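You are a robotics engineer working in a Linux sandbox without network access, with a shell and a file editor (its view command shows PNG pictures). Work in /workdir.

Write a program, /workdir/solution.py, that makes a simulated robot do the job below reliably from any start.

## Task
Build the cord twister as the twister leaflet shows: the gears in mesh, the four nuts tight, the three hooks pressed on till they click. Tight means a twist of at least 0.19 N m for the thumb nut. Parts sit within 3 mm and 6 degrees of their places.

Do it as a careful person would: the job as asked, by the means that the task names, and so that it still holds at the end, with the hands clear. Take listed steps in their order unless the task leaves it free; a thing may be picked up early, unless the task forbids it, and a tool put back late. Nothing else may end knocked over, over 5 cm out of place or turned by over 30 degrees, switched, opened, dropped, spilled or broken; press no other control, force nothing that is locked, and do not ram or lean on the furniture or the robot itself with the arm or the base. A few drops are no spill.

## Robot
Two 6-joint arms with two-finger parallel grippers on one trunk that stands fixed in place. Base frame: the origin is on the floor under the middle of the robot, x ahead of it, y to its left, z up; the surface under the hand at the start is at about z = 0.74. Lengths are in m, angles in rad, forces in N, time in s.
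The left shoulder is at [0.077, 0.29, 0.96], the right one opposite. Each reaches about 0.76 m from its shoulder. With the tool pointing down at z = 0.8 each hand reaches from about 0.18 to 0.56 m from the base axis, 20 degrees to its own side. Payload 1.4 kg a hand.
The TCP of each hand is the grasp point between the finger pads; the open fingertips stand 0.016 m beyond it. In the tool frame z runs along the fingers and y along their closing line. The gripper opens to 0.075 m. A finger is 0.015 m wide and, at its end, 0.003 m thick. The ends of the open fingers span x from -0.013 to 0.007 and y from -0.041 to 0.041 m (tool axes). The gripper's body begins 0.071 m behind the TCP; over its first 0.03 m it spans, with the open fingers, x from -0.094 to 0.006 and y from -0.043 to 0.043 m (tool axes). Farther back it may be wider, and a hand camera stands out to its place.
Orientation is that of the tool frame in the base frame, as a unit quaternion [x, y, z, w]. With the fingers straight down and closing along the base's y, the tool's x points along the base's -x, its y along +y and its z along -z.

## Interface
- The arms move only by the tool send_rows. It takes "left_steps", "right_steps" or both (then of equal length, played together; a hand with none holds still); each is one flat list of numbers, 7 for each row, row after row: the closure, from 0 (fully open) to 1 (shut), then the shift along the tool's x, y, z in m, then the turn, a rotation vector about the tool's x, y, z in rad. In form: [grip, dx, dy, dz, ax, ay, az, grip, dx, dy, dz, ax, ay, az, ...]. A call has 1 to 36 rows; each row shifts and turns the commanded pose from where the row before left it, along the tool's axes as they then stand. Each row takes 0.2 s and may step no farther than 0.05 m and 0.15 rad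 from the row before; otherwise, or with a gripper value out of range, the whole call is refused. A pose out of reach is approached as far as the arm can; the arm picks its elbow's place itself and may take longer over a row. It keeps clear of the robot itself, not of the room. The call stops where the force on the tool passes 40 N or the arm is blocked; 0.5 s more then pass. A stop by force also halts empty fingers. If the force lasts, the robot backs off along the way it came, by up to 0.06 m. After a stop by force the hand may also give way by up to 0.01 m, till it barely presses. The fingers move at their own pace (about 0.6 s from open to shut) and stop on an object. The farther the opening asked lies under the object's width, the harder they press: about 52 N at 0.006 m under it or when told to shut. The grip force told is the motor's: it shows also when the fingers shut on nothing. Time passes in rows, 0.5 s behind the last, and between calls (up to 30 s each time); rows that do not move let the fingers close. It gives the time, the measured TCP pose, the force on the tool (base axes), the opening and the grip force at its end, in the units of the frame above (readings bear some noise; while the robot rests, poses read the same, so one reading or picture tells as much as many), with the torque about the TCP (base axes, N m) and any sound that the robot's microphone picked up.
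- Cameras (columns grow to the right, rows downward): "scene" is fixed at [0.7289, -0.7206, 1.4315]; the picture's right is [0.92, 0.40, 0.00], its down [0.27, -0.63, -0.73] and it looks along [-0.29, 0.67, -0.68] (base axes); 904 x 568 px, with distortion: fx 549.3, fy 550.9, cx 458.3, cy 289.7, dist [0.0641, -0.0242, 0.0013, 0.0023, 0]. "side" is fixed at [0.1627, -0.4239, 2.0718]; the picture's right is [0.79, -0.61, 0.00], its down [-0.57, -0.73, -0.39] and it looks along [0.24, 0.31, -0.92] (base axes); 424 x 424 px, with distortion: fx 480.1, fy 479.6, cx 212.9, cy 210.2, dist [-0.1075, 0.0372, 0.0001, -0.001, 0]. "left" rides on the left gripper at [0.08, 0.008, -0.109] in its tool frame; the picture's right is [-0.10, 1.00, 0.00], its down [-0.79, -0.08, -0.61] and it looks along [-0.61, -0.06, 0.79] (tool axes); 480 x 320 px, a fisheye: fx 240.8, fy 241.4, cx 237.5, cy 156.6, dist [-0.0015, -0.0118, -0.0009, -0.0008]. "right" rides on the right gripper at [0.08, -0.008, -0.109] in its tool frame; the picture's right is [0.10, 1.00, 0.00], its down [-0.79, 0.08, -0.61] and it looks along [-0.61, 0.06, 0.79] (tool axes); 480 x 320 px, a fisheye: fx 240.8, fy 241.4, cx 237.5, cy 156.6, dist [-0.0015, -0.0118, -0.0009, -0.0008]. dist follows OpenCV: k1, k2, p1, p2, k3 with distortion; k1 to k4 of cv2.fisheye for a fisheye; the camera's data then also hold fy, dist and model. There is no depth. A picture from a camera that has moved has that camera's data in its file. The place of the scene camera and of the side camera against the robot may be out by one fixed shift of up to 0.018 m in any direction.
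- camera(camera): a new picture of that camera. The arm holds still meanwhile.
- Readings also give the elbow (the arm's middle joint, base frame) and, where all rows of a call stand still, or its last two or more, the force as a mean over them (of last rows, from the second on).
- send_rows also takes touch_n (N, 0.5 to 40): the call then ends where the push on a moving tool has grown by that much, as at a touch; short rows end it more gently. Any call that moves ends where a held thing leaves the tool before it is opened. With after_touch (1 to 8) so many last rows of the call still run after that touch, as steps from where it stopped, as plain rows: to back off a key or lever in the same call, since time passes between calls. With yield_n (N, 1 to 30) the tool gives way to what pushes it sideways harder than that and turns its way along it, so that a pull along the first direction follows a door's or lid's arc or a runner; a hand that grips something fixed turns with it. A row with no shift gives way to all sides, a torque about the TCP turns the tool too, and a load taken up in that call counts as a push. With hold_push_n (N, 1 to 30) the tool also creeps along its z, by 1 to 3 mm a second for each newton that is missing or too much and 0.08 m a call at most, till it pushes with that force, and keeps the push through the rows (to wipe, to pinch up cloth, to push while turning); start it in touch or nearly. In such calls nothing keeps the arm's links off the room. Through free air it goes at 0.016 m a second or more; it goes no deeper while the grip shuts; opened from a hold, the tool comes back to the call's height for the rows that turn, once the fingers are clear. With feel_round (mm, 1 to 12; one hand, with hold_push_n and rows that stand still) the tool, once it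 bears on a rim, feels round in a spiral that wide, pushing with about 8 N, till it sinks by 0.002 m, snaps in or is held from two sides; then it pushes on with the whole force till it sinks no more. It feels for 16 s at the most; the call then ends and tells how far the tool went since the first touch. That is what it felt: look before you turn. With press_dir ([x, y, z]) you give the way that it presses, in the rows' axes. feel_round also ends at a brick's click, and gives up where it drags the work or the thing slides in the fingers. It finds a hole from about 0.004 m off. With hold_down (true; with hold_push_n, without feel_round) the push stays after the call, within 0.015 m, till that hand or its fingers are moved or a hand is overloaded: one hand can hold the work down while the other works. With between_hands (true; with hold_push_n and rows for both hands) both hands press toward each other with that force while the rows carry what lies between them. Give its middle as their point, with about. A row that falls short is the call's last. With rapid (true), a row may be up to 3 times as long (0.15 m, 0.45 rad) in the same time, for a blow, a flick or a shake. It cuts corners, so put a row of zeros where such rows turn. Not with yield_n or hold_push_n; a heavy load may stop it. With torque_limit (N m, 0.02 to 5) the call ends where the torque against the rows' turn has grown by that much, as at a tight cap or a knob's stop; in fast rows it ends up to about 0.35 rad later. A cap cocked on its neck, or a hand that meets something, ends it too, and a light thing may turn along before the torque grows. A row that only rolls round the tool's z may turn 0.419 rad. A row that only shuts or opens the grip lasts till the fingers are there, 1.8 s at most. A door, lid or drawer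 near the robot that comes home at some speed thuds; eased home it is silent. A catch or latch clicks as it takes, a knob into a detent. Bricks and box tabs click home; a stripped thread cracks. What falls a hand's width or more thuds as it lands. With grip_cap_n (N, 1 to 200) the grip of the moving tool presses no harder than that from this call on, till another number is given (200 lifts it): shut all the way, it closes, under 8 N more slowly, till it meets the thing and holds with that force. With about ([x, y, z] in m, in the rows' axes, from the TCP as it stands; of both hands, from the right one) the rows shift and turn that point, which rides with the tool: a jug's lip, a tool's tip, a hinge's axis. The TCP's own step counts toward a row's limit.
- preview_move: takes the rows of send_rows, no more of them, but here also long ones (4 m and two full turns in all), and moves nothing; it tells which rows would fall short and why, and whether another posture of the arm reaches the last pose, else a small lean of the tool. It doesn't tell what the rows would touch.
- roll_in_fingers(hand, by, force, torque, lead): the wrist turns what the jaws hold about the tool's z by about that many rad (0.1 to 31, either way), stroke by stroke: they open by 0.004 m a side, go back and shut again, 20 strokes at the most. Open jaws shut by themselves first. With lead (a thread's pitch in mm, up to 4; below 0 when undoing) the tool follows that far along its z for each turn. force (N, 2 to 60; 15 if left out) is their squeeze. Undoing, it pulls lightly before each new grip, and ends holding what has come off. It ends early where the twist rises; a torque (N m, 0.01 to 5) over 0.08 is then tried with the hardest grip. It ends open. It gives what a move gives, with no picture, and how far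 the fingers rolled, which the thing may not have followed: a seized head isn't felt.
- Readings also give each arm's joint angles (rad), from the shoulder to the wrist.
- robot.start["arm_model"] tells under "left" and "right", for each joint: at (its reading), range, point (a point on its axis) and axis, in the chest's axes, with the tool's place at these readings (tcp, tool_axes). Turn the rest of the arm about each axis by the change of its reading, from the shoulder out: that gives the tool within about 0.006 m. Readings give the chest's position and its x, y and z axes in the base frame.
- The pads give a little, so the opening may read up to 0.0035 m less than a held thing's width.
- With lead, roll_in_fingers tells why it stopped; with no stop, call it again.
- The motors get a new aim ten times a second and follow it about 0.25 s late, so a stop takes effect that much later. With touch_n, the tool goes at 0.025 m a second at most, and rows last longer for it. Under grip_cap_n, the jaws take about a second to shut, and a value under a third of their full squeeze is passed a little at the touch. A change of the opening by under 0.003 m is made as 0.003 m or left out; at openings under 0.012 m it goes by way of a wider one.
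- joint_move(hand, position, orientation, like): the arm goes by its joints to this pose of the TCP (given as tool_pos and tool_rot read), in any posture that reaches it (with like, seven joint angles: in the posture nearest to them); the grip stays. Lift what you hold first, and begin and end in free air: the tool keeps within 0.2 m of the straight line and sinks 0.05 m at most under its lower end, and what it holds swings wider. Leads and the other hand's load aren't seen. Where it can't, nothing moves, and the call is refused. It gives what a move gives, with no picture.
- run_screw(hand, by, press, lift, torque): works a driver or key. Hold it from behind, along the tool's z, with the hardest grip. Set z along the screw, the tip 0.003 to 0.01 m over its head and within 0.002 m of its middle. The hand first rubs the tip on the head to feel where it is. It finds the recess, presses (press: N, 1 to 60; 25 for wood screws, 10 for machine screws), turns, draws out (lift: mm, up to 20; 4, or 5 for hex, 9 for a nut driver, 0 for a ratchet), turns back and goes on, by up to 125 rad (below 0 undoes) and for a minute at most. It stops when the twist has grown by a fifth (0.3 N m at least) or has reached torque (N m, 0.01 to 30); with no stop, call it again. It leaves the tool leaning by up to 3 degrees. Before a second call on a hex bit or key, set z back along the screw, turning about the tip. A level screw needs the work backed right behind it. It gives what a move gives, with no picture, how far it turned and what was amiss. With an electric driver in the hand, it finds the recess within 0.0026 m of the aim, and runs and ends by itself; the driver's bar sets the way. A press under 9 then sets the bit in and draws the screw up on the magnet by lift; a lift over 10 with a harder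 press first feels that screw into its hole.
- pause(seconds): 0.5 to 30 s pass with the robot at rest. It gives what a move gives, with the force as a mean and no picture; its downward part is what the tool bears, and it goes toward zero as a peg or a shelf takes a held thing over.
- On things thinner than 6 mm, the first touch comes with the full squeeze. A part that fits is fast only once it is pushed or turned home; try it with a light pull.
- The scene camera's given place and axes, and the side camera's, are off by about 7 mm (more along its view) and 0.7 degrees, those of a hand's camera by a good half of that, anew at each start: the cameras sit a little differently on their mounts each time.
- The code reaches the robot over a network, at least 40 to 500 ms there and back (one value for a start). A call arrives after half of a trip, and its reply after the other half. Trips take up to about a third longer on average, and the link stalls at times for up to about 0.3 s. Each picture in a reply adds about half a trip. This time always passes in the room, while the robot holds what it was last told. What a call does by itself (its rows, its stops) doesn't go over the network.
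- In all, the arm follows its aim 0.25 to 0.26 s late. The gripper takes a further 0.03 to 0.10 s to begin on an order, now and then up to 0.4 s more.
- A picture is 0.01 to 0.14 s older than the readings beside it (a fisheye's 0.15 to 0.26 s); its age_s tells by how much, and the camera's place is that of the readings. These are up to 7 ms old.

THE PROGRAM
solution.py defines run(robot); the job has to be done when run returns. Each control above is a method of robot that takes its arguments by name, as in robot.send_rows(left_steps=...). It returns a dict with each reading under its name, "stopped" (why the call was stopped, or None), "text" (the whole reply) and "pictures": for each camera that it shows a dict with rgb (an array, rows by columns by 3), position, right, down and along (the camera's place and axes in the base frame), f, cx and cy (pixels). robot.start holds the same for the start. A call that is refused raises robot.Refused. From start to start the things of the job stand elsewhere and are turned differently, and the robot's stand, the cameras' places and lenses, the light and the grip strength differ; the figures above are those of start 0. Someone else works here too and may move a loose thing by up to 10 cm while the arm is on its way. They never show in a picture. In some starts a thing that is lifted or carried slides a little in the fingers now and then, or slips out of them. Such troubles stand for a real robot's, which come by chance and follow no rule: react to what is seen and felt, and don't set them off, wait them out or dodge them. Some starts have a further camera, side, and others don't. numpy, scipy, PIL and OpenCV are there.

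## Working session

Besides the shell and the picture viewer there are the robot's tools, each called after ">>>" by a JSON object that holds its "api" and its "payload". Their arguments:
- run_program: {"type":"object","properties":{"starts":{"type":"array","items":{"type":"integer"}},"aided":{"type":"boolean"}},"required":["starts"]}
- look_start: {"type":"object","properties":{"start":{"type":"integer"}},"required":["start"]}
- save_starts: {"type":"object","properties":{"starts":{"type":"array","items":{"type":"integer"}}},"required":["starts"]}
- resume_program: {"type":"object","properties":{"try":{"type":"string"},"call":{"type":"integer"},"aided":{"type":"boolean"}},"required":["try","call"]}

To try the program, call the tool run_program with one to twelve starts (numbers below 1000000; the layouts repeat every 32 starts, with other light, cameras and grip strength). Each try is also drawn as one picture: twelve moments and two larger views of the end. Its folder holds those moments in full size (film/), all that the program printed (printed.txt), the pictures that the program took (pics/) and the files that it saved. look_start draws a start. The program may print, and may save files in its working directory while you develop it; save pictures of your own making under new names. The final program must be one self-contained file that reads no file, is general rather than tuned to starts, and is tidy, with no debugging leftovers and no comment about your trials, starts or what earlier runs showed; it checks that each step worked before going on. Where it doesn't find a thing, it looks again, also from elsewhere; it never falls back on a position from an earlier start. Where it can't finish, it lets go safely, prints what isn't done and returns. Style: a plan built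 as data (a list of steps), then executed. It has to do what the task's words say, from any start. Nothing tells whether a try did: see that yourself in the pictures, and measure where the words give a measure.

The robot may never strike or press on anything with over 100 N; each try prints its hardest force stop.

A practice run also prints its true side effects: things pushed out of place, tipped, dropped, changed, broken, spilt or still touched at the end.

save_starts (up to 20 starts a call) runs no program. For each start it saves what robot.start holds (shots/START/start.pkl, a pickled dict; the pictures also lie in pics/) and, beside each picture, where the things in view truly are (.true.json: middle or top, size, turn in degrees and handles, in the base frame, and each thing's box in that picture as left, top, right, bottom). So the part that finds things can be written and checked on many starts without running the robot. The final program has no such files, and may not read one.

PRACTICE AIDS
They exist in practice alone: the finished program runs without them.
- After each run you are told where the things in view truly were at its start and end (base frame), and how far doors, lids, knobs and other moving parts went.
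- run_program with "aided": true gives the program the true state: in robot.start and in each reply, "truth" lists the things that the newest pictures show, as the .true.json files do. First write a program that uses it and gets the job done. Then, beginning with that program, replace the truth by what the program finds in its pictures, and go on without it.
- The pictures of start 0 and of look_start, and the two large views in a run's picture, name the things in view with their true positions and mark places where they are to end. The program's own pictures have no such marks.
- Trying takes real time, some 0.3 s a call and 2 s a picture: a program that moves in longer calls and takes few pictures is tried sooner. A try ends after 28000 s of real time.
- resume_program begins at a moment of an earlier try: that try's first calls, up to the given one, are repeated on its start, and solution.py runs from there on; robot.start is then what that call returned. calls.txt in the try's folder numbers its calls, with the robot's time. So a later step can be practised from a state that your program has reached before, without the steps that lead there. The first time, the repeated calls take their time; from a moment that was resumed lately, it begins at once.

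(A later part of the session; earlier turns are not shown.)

View /workdir/v/m.png

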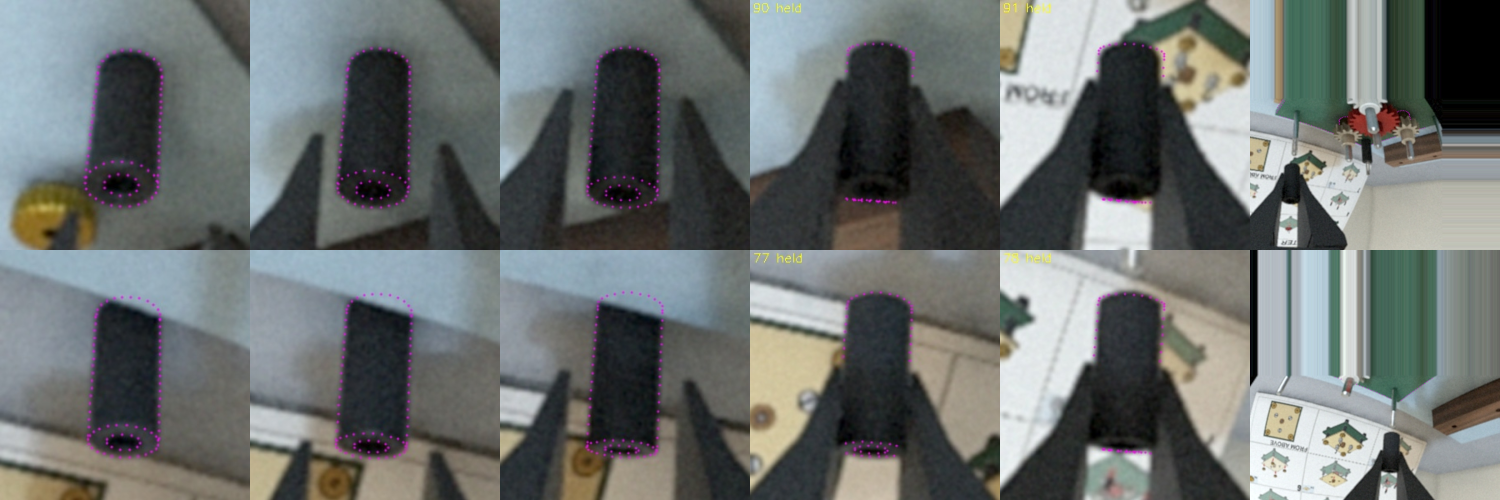

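```bash
cd /workdir && wc -l src/*.py dev/h.py && cat dev/h.py
```

```text
   114 src/a_head.py
    61 src/b_arm.py
   122 src/c_shape.py
    61 src/d_parts.py
   176 src/e_vision.py
   237 src/f_hand.py
    80 src/g_space.py
    76 src/h_calibrate.py
   216 src/i_grasp.py
   155 src/j_find.py
   141 src/k_cell.py
   114 src/l_finder.py
   144 src/m_handle.py
   285 src/n_build.py
    43 src/z_plan.py
    85 dev/h.py
  2110 total
# full-plan harness with logs and checkpoints. set RESUME={start:(try,step)} / STOP before exec
exec(open('/workdir/dev/rt.py').read())
START=int(os.getcwd().split('start')[-1])
def _things(r):
    t=r.last_truth;return t['things'] if isinstance(t,dict) else (t or [])
def nearest_truth(r,kind,c):
    T=[t for t in _things(r) if KINDS_BY.get(t['name']) is kind]
    if not T: return 'no truth'
    t=min(T,key=lambda t:np.linalg.norm(np.array(t['centre'])-c));return f"TRUE {mm(np.array(t['centre'])-c,0)} tilt {t['tilt']} yaw {t['yaw']}"
def wrapfn(owner,name,after=None,before=None,quiet=False):
    f=getattr(owner,name)
    def g(*a,**k):
        if before: before(*a,**k)
        v=VERBOSE[0];t0=time.process_time()
        if quiet: VERBOSE[0]=0
        try: r=f(*a,**k)
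        finally: VERBOSE[0]=v
        if after: after(r,time.process_time()-t0,*a,**k)
        return r
    g.__name__=f.__name__;g.__qualname__=f.__qualname__;g.__module__=f.__module__;setattr(owner,name,g)
def ov(shot,body,others,tag):
    n=len(TRACKS);TRACKS.append(0);os.makedirs('ov',exist_ok=True)
    half=min(200,int(max(body.shape.radius*1.3,.03)*240/np.linalg.norm(body.middle-shot.eye)));z=max(2,int(round(150/half)))
    im=draw(shot,[body],z,others,centre=body.middle,half=half,gamma=.75);cv2.putText(im,f'{n} {tag}',(3,14),0,.5,(0,255,255));cv2.imwrite(f'ov/{n:03d}.jpg',im);return n
def tiltof(T): return round(float(np.degrees(np.arctan2(-T[2,0],-T[2,2]))))
def _id(r,t,kind,place,level,shots,others):
    n=[ov(s,_track(Body(kind.shape,r[0].frame,spread(.003,.01)),s,others)[0],others,f'id {r[1]:.2f}') for s in shots]
    os.makedirs('id',exist_ok=True);dump((kind,place,level,shots,others,_things(ROBOT[0])),f'id/{n[0]:03d}.pkl')
    say(f'  IDENT ov{n} {kind.name} at {mm(r[0].middle,0)} asked {mm(place,0)} sc {r[1]:.2f} tilt {dg(np.arccos(r[0].frame[2,2]),0)} head {dg(heading(r[0].frame[:3,2]),0)} {t:.1f}s',nearest_truth(ROBOT[0],kind,r[0].middle))
wrapfn(M,'identify',_id,quiet=True);wrapfn(M,'follow',quiet=True)
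def _pm(m,t,hands,part,goals,spots,obs):
    say(f'  PLAN {part.kind.name} at {mm(part.middle,0)} spots {len(spots)} {t:.1f}s ->',m and f'{m.hand.side} cost {m.cost:.1f} w {m.width*1e3:.0f} tilt {tiltof(m.pick)}>{tiltof(m.put)} final {m.final} to {mm(m.goal[:3,3],0)}')
wrapfn(M,'plan_move',_pm)
_ins={}
def _insb(c,hand,shot): _ins['f']=hand.load.frame
def _insa(r,t,c,hand,shot):
    v=shot.from_tool();o=[Body(b.shape,inverse(shot.tool)@b.frame) for b in c.others()];sc,sh=v.match(hand.load,o)
    say(f'  INSPECT ov{ov(v,hand.load,o,"held")} sc {sc:.2f} sh {sh:.2f} moved {pdiff(hand.load.frame,_ins["f"])} at {mm(hand.load.frame[:3,3])}')
wrapfn(M.Handler,'inspect',_insa,_insb,quiet=True)
def _ga(r,t,c,part,seat,shot):
    B=c.sight_base.__wrapped__(c,shot) if 0 else _sb[0];b=Body(part.shape,B@inverse(c.base.frame)@part.frame)
    say(f'  GAUGE ov{ov(shot,b,c.others(part),"gauge")} {part.kind.name} h {r and round(r*1e3,1)} sc {shot.match(b,c.others(part))[0]:.2f}',nearest_truth(ROBOT[0],part.kind,part.middle))
wrapfn(M.Builder,'gauge',_ga,quiet=True)
_sb=[None]
def _sba(r,t,c,shot): _sb[0]=r
wrapfn(M.Builder,'sight_base',_sba)
wrapfn(M.Builder,'plan_strokes',lambda r,t,c,n:say(f'  STROKES {r[0].side} tilt {tiltof(r[1])} at {mm(r[1][:3,3])} {dg(r[2])}..{dg(r[3])} {t:.1f}s'))
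wrapfn(M.Builder,'line_up',lambda r,t,c,h,s,tool,height:say('  LINED',pdiff(h.frame,r)))
wrapfn(M.Builder,'slide_on',lambda r,t,c,h,s,tool,rest:say('  SLID',r,pdiff(h.frame,tool),'rest',mm(rest)))
wrapfn(M.Builder,'press_on',lambda r,t,c,h,tool:say('  PRESSED',r,pdiff(h.frame,tool)))
wrapfn(M.Builder,'jiggle',before=lambda c,h,r,t:(say('  JIGGLE',mm(r)),NOTE.append('jig')))
_lowf=M.Hand.lower
def _low(h,bottom,step=.0025,line=None):
    if line is None: return _lowf(h,bottom,step)
    tr=[];go=h.go
    def g(*a,**k): go(*a,**k);tr.append(difference(h.frame@h.load.frame,line@h.load.frame))
    h.go=g
    try: r=_lowf(h,bottom,step,line)
    finally: del h.go
    fr=[d for d in tr if d[2]>-.001] or tr[:1]
    say(f'  TAP {h.part.kind.name} {"blocked" if r else "IN"} free {mm(fr[-1][:3])} {dg(fr[-1][3:])} end {mm(tr[-1][:3])} tilt {tiltof(h.frame)}');NOTE.append('x' if r else h.part.kind.name[-5:]);return r
_low.__name__='lower';M.Hand.lower=_low
ROBOT=[None];NOTE=[]
def _print(*a): say('!!!',*a);print(f'#{ROBOT[0].n}',*a)
M.print=_print
def run(robot):
    t0=time.time();res=globals().get('RESUME',{}).get(START);VERBOSE[0]=2
    if res:
        d=f'/workdir/runs/{res[0]}_start{START}';n=int([l for l in open(d+'/log.txt') if l.startswith(f'== checkpoint {res[1]} ')][-1].split()[4])
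        robot=Spy(robot,n);builder,k=undump(f'{d}/cp_{res[1]}.pkl',robot),res[1]
        plan=builder.plan
    else:
        robot=Spy(robot);builder=Builder(robot);plan=builder.plan=M.make_plan();k=0
    ROBOT[0]=robot
    try:
        if 'experiment' in globals(): return experiment(robot,builder,plan)
        while plan and k<globals().get('STOP',99):
            dump(builder,f'cp_{k}.pkl');say(f'== checkpoint {k} call {robot.n} {plan[0][0]} real {time.time()-t0:.0f} cpu {time.process_time():.0f}')
            if not M.carry_out(builder,*plan[0]): break
            plan.pop(0);k+=1
        dump(builder,f'cp_{k}e.pkl');say(f'== checkpoint {k}e call {robot.n}')
        M.carry_out(builder,'clear',M.clear_hands)
    except Exception:
        say(traceback.format_exc());print(traceback.format_exc().split('\n')[-4:])
    print('left',len(plan),plan and plan[0][0],' '.join(NOTE),f'calls {robot.n} real {time.time()-t0:.0f} cpu {time.process_time():.0f}')
```

```bash
cd /workdir && cat src/a_head.py src/b_arm.py src/c_shape.py src/d_parts.py
```

```text
"""Builds the cord twister with two arms, guided by the hand cameras."""
import copy
import functools
import itertools

import cv2
import numpy as np
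from scipy.linalg import block_diag
from scipy.spatial import ConvexHull
from scipy.spatial.transform import Rotation

MM = 0.001
DEG = np.pi / 180
UP = np.array([0.0, 0.0, 1.0])


class Trouble(Exception):
    """A step did not work out; the message says what was seen or felt."""


# ---------------------------------------------------------------- poses

def unit(v):
    v = np.asarray(v, float)
    return v / (np.linalg.norm(v, axis=-1, keepdims=True) + 1e-12)


def wrap(angle, period=2 * np.pi):
    return (angle + period / 2) % period - period / 2


def turn(vector):
    """Rotation matrices of rotation vectors."""
    vector = np.array(vector, float)
    if vector.ndim == 1:
        return cv2.Rodrigues(vector)[0]
    return Rotation.from_rotvec(vector.reshape(-1, 3)).as_matrix().reshape(vector.shape + (3,))


def turn_vector(matrix):
    return Rotation.from_matrix(matrix[..., :3, :3]).as_rotvec()


def about(axis, angle):
    return turn(np.multiply.outer(angle, np.eye(3)["xyz".index(axis)]))


def pose(rotation=np.eye(3), place=(0, 0, 0)):
    rotation, place = np.asarray(rotation, float), np.asarray(place, float)
    result = np.zeros(np.broadcast_shapes(rotation.shape[:-2], place.shape[:-1]) + (4, 4))
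    result[..., :3, :3], result[..., :3, 3], result[..., 3, 3] = rotation, place, 1
    return result


def inverse(frame):
    back = np.swapaxes(frame[..., :3, :3], -1, -2)
    return pose(back, -(back @ frame[..., :3, 3:])[..., 0])


def apply(frame, points):
    moved = np.asarray(points, float) @ np.swapaxes(frame[..., :3, :3], -1, -2)
    return moved + (frame[..., None, :3, 3] if frame.ndim > 2 and np.ndim(points) > 1 else frame[..., :3, 3])


def shifted(frame, shift):
    return pose(frame[..., :3, :3], frame[..., :3, 3] + shift)


def nudged(frame, step):
    """The frame shifted by step[:3] and turned about its origin by step[3:], in its parent's axes."""
    step = np.asarray(step, float)
    return pose(turn(step[..., 3:]) @ frame[..., :3, :3], frame[..., :3, 3] + step[..., :3])


def difference(frame, other):
    """The step that nudges other into frame."""
    spin = turn_vector(frame[..., :3, :3] @ np.swapaxes(other[..., :3, :3], -1, -2))
    return np.concatenate([frame[..., :3, 3] - other[..., :3, 3], spin], -1)


def swung(frame, centre, vector):
    """The frame turned about the point centre."""
    rotation = turn(vector)
    return pose(rotation, centre - rotation @ centre) @ frame


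def heading(vector):
    return np.arctan2(vector[..., 1], vector[..., 0])


def tool_axes(yaw, tilt):
    """Fingers down, then tipped by tilt toward the heading yaw; the closing line stays level."""
    return about("z", yaw) @ about("y", np.pi - np.asarray(tilt))


def align(source, target):
    """The least rotation vector that takes the direction source to target."""
    axis = np.cross(unit(source), unit(target))
    return unit(axis) * np.arctan2(np.linalg.norm(axis), unit(source) @ unit(target))


def spread(place, spin):
    """Covariance of a pose from its standard deviations."""
    return np.diag(np.r_[np.broadcast_to(place, 3), np.broadcast_to(spin, 3)] ** 2.0)


def jacobian(function, x, h=1e-6):
    value = function(x)
    return value, np.stack([(function(x + h * e) - value) / h for e in np.eye(len(x))], -1)


def grid(*axes):
    return [a.ravel() for a in np.meshgrid(*axes, indexing="ij")]


# ---------------------------------------------------------------- arm

class Arm:
    """Closed-form kinematics. Joints: heading, shoulder, elbow, wrist pitch, wrist sway, roll."""

    def __init__(self, model, chest):
        used = [0, 1, 3, 4, 5, 6]
        at, limits = np.array(model["at"])[used], np.array(model["range"])[used] + [0.05, -0.05]
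        point = np.array(model["point"])[used] + chest
        axes = Rotation.from_matrix(np.array(model["tool_axes"]).T).as_matrix()
        self.start = pose(axes, np.array(model["tcp"]) + chest)
        self.root = np.r_[point[0, :2], point[1, 2]]
        self.stand_off = np.linalg.norm(point[1] - self.root)
        self.upper, self.fore = np.linalg.norm(point[2:4] - point[1:3], axis=1)
        self.crook = at[2] - np.linalg.norm(align(point[2] - point[1], point[3] - point[2]))
        sway_axis = unit(np.array(model["axis"])[used][4])
        wrist = point[4] + sway_axis * ((point[3] - point[4]) @ sway_axis)
        self.neck = np.linalg.norm(wrist - point[3])
        self.reach = axes.T @ (self.start[:3, 3] - wrist) * [1, 0, 1]
        self.low = np.r_[-2.0, limits[1, 0], self.crook + 0.31, limits[3, 0], limits[4, 0] - np.pi / 2, limits[5, 0]]
        self.high = np.r_[2.0, limits[1:4, 1], limits[4, 1] - np.pi / 2, limits[5, 1]]

    @staticmethod
    def _plane(angle):
        out = np.stack([np.cos(angle), np.sin(angle), 0 * angle], -1)
        return out, np.cross(UP, out), lambda a: np.sin(a)[..., None] * out + np.cos(a)[..., None] * UP

    def forward(self, joints):
        head, shoulder, elbow, pitch, sway, roll = np.moveaxis(np.asarray(joints, float), -1, 0)
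        out, side, lean = self._plane(head)
        total = shoulder + elbow + pitch
        wrist = (self.root + self.stand_off * out + self.upper * lean(shoulder)
                 + self.fore * lean(shoulder + elbow - self.crook) + self.neck * lean(total))
        z = np.cos(sway)[..., None] * lean(total) + np.sin(sway)[..., None] * side
        level = lean(total + np.pi / 2)
        x = np.cos(roll)[..., None] * level + np.sin(roll)[..., None] * np.cross(z, level)
        axes = np.stack([x, np.cross(z, x), z], -1)
        return pose(axes, wrist + axes @ self.reach)

    def joints(self, frame):
        x, z = frame[..., :3, 0], frame[..., :3, 2]
        wrist = frame[..., :3, 3] - frame[..., :3, :3] @ self.reach - self.root
        head = heading(wrist)
        out, side, lean = self._plane(head)
        total = np.arctan2((z * out).sum(-1), z[..., 2]) % (2 * np.pi)
        sway = np.arcsin(np.clip((z * side).sum(-1), -1, 1))
        level = lean(total + np.pi / 2)
        roll = np.arctan2((x * np.cross(z, level)).sum(-1), (x * level).sum(-1))
        link = wrist - self.stand_off * out - self.neck * lean(total)
        cosine = ((link ** 2).sum(-1) - self.upper ** 2 - self.fore ** 2) / (2 * self.upper * self.fore)
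        bend = np.arccos(np.clip(cosine, -1, 1))
        shoulder = (np.arctan2((link * out).sum(-1), link[..., 2])
                    - np.arctan2(self.fore * np.sin(bend), self.upper + self.fore * np.cos(bend)))
        elbow = bend + self.crook
        return np.stack([head, shoulder, elbow, total - shoulder - elbow, sway, roll], -1)

    def margin(self, joints):
        """How far the nearest joint is from its end; below zero out of reach."""
        return np.minimum(joints - self.low, self.high - joints).min(-1)


# ---------------------------------------------------------------- shapes

WIRE_RADIUS = 1.0 * MM


def box(low, high):
    return np.array(list(itertools.product(*zip(low, high))), float)


def path_marks(points, spacing=2.0):
    """Evenly spread points with their directions along a polyline."""
    points = np.asarray(points, float)
    lengths = np.r_[0, np.cumsum(np.linalg.norm(np.diff(points, axis=0), axis=1))]
    count = max(2, int(round(lengths[-1] / spacing)))
    at = (np.arange(count) + 0.5) * lengths[-1] / count
    piece = np.searchsorted(lengths, at) - 1
    direction = unit(points[piece + 1] - points[piece])
    return np.c_[points[piece] + direction * (at - lengths[piece])[:, None], direction]


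def ring_marks(x, y, z, radius, spacing=2.0):
    count = max(10, int(2 * np.pi * radius / spacing))
    angle = (np.arange(count) + 0.5) * 2 * np.pi / count
    cos, sin = np.cos(angle), np.sin(angle)
    return np.c_[x + radius * cos, y + radius * sin, z + 0 * cos, -sin, cos, 0 * cos]


def square_marks(half_x, half_y, z, spacing=4.0):
    corners = [(half_x * a, half_y * b, z) for a, b in ((1, 1), (-1, 1), (-1, -1), (1, -1), (1, 1))]
    return np.vstack([path_marks(corners[i:i + 2], spacing)[1:-1] for i in range(4)])


class Shape:
    """A solid of upright cylinders (x, y, bottom, top, radius) and convex hulls, given in mm.

    marks are points and directions of its sharp edges, and sides the cylinders whose outline shows.
    wire is the middle line of a thin wire on it. bulk is a plainer shape around it, for keeping clear of it.
    """

    def __init__(self, cylinders=(), hulls=(), marks=(), sides=None, wire=None, bulk=None):
        self.bulk = bulk or self
        self.wire = np.zeros((0, 6)) if wire is None else path_marks(wire) * [MM, MM, MM, 1, 1, 1]
        self.cylinders = np.array(cylinders, float).reshape(-1, 5) * MM
        self.sides = self.cylinders if sides is None else np.array(sides, float).reshape(-1, 5) * MM
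        self.corners = [np.array(corners, float) * MM for corners in hulls]
        self.hulls = [np.unique(ConvexHull(c).equations.round(7), axis=0) for c in self.corners]
        self.marks = np.vstack([np.zeros((0, 6)), *marks]) * [MM, MM, MM, 1, 1, 1]
        rims = [ring_marks(x, y, z, r, 5 * MM)[:, :3] for x, y, low, top, r in self.cylinders
                for z in np.linspace(low, top, 2 + int((top - low) / 0.012))]
        self.skin = np.vstack(rims + self.corners + [self.wire[:, :3]])
        self.low, self.high = self.skin.min(0), self.skin.max(0)
        self.middle = (self.low + self.high) / 2
        self.radius = np.linalg.norm(self.skin - self.middle, axis=1).max()

    def edges(self, eye):
        across = np.c_[WIRE_RADIUS * unit(np.cross(self.wire[:, 3:], eye - self.wire[:, :3])), 0 * self.wire[:, 3:]]
        found = [self.marks, self.wire + across, self.wire - across]
        for x, y, low, top, radius in self.sides:
            offset = eye[:2] - (x, y)
            half = np.arccos(min(radius / (np.linalg.norm(offset) + 1e-9), 1))
            count = max(2, int((top - low) / (2 * MM)))
            z = low + (np.arange(count) + 0.5) * (top - low) / count
            for angle in heading(offset) + np.array([-half, half]):
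                found.append(np.c_[0 * z + x + radius * np.cos(angle), 0 * z + y + radius * np.sin(angle),
                                   z, 0 * z, 0 * z, 0 * z + 1])
        found = np.vstack(found)
        return found[:, :3], found[:, 3:]

    def hides(self, eye, points, grown=-0.2 * MM):
        """Which of the points lie behind the solid, seen from eye."""
        ray = points - eye
        ray = np.where(abs(ray) < 1e-9, 1e-9, ray)
        hidden = np.zeros(len(points), bool)
        for x, y, low, top, radius in self.cylinders:
            offset = eye[:2] - (x, y)
            a, b = (ray[:, :2] ** 2).sum(1), ray[:, :2] @ offset
            square = b * b - a * (offset @ offset - (radius + grown) ** 2)
            root = np.sqrt(np.maximum(square, 0))
            ends = np.sort((np.array([low - grown, top + grown]) - eye[2]) / ray[:, 2:], axis=1)
            enter, leave = np.maximum((-b - root) / a, ends[:, 0]), np.minimum((-b + root) / a, ends[:, 1])
            hidden |= (square > 0) & (np.maximum(enter, 0) < np.minimum(leave, 1))
        for planes in self.hulls:
            slope = ray @ planes[:, :3].T
            slope = np.where(abs(slope) < 1e-12, 1e-12, slope)
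            cut = (grown - planes[:, :3] @ eye - planes[:, 3]) / slope
            hidden |= np.where(slope < 0, cut, 0).max(1) < np.where(slope > 0, cut, 1).min(1).clip(None, 1)
        return hidden

    def distance(self, points):
        nearest = np.full(len(points), 1.0)
        for x, y, low, top, radius in self.cylinders:
            out = np.hypot(points[:, 0] - x, points[:, 1] - y) - radius
            over = np.maximum(low - points[:, 2], points[:, 2] - top)
            nearest = np.minimum(nearest, np.where((out > 0) & (over > 0), np.hypot(out, over), np.maximum(out, over)))
        for planes in self.hulls:
            nearest = np.minimum(nearest, (points @ planes[:, :3].T + planes[:, 3]).max(1))
        return nearest


class Body:
    """A shape at a pose that is known to within the covariance doubt."""

    def __init__(self, shape, frame, doubt=None):
        self.shape, self.frame, self.doubt = shape, frame, doubt

    @property
    def middle(self):
        return apply(self.frame, self.shape.middle)

    def hides(self, eye, points, **grown):
        back = inverse(self.frame)
        return self.shape.hides(apply(back, eye), apply(back, points), **grown)

    def distance(self, points, horizon=0.06):
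        """Distances to the body, exact as far as the horizon."""
        local, shape = apply(inverse(self.frame), points), self.shape.bulk
        near = ((local > shape.low - horizon) & (local < shape.high + horizon)).all(-1)
        found = np.full(near.shape, horizon)
        found[near] = np.minimum(shape.distance(local[near]), horizon)
        return found


# ---------------------------------------------------------------- the kit (mm)

TABLE_LEVEL, MAT_LEVEL, PLATE_LEVEL = 0.740, 0.748, 0.778
SHAFT_CIRCLE = 40.5
BUSHES = [(0.0, 0.0)] + [(SHAFT_CIRCLE * np.cos(a), SHAFT_CIRCLE * np.sin(a)) for a in np.radians([0, 120, 240])]
STUDS = [(58.0, 58.0), (58.0, -58.0), (-58.0, 58.0), (-58.0, -58.0)]
BUSH_TOP, STUD_TOP = 12.2, 54.3

BASE = Shape(
    cylinders=[(x, y, 0, BUSH_TOP, 9.3) for x, y in BUSHES] + [(x, y, 0, STUD_TOP, 2.8) for x, y in STUDS],
    hulls=[box((-78, -78, -8), (78, 78, 0))],
    marks=[square_marks(78, 78, 0), square_marks(78, 78, -8)]
    + [ring_marks(x, y, z, r) for x, y in BUSHES for z, r in ((0, 9.3), (BUSH_TOP, 9.3), (BUSH_TOP, 3.5))],
    sides=[(x, y, 0, BUSH_TOP, 9.3) for x, y in BUSHES])


def gear_shape(teeth, root, tip, bottom, top, hub_top, height):
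    hub, shaft = 7.9, 3.7
    flank = np.array([(root, -2.15), (tip, -1.0), (tip, 1.0), (root, 2.15)])
    marks = [ring_marks(0, 0, z, r) for z, r in ((top, hub), (hub_top, hub), (hub_top, shaft), (height, 2.3))]
    hulls = []
    for spin in about("z", np.arange(teeth) * 2 * np.pi / teeth):
        faces = [np.c_[flank, [z] * 4] @ spin.T for z in (bottom, top)]
        hulls.append(np.vstack(faces))
        for a, b, c, d in faces:
            marks += [path_marks([a, b]), path_marks([c, d]), np.r_[(b + c) / 2, unit(c - b)][None]]
    round_parts = [(0, 0, 0, height, shaft), (0, 0, top, hub_top, hub)]
    return Shape(round_parts + [(0, 0, bottom, top, root)], hulls, marks,
                 sides=[(0, 0, 1, bottom, shaft), round_parts[1], (0, 0, hub_top, height - 2, shaft)],
                 bulk=Shape(round_parts + [(0, 0, bottom, top, tip)]))


DRIVE_GEAR = gear_shape(20, 22.0, 27.0, 34.0, 43.2, 54.5, 70.0)
SMALL_GEAR = gear_shape(12, 12.0, 16.9, 11.7, 20.8, 32.2, 52.0)
SPACER = Shape([(0, 0, 0, 35.5, 7.9)], marks=[ring_marks(0, 0, z, r) for z in (0, 35.5) for r in (7.9, 3.8)])
NUT = Shape([(0, 0, 0, 6, 6.9), (0, 0, 6, 14, 12.4)],
            marks=[ring_marks(0, 0, z, r) for z, r in ((0, 3.1), (0, 6.9), (6, 6.9), (6, 12.4), (14, 12.4), (14, 3.1))])
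HOOK = Shape([(0, 0, 0, 17, 8.7)], marks=[ring_marks(0, 0, z, r) for z, r in ((0, 3.9), (0, 8.7), (17, 8.7))],
             wire=[(0, 0, 17), (0, 0, 23.5)] + [(6.9 * np.cos(a), 0, 33.2 + 6.9 * np.sin(a))
                                                for a in np.radians(np.arange(-45, 176, 20))],
             bulk=Shape([(0, 0, 0, 17, 8.7), (0, 0, 17, 25, 1.5), (0, 0, 25, 41, 8)]))
COVER = Shape(
    cylinders=[(0, 0, 4, 22.5, 10.8)], hulls=[box((-72, -72, 0), (72, 72, 4))],
    marks=[square_marks(72, 72, 0), square_marks(72, 72, 4)]
    + [ring_marks(0, 0, z, r) for z, r in ((4, 10.8), (22.5, 10.8), (22.5, 4.3))]
    + [ring_marks(x, y, 4, 3.7) for x, y in STUDS] + [ring_marks(x, y, 4, 6.9) for x, y in BUSHES[1:]])

# The work station, in the axes of the base.
MAT = Shape(hulls=[box((-205, -322, -60), (125, 320, -30))])
STOPS = Shape(hulls=[box((-88, -88, -30), (88, 88, -13))])
RACK = Shape(hulls=[box((-171, 155, -30), (85, 195.5, 8))])
RACK_HOLES = [(-25, 175), (-85, 175), (-145, 175)]
RAILS = Shape(hulls=[box((-25, -268, -30), (95, -180, -14))])
LEAFLET = Shape(hulls=[[(x, y, z) for y in (-212, 212) for x, z in ((0, 0), (158, 276), (212, 0))]])
LEAFLET_PLACE = np.array([175, 38, -36]) * MM
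TABLE = Shape(hulls=[box((-245, -1000, -136), (1000, 1000, -38))])

# The robot's own stand, in the robot's axes.
STAND = Shape(cylinders=[(60, y, 850, 1000, 60) for y in (-300, 300)],
              hulls=[box((-100, -436, 808), (163, 436, 852)), box((-100, -110, 600), (110, 110, 808))])
```

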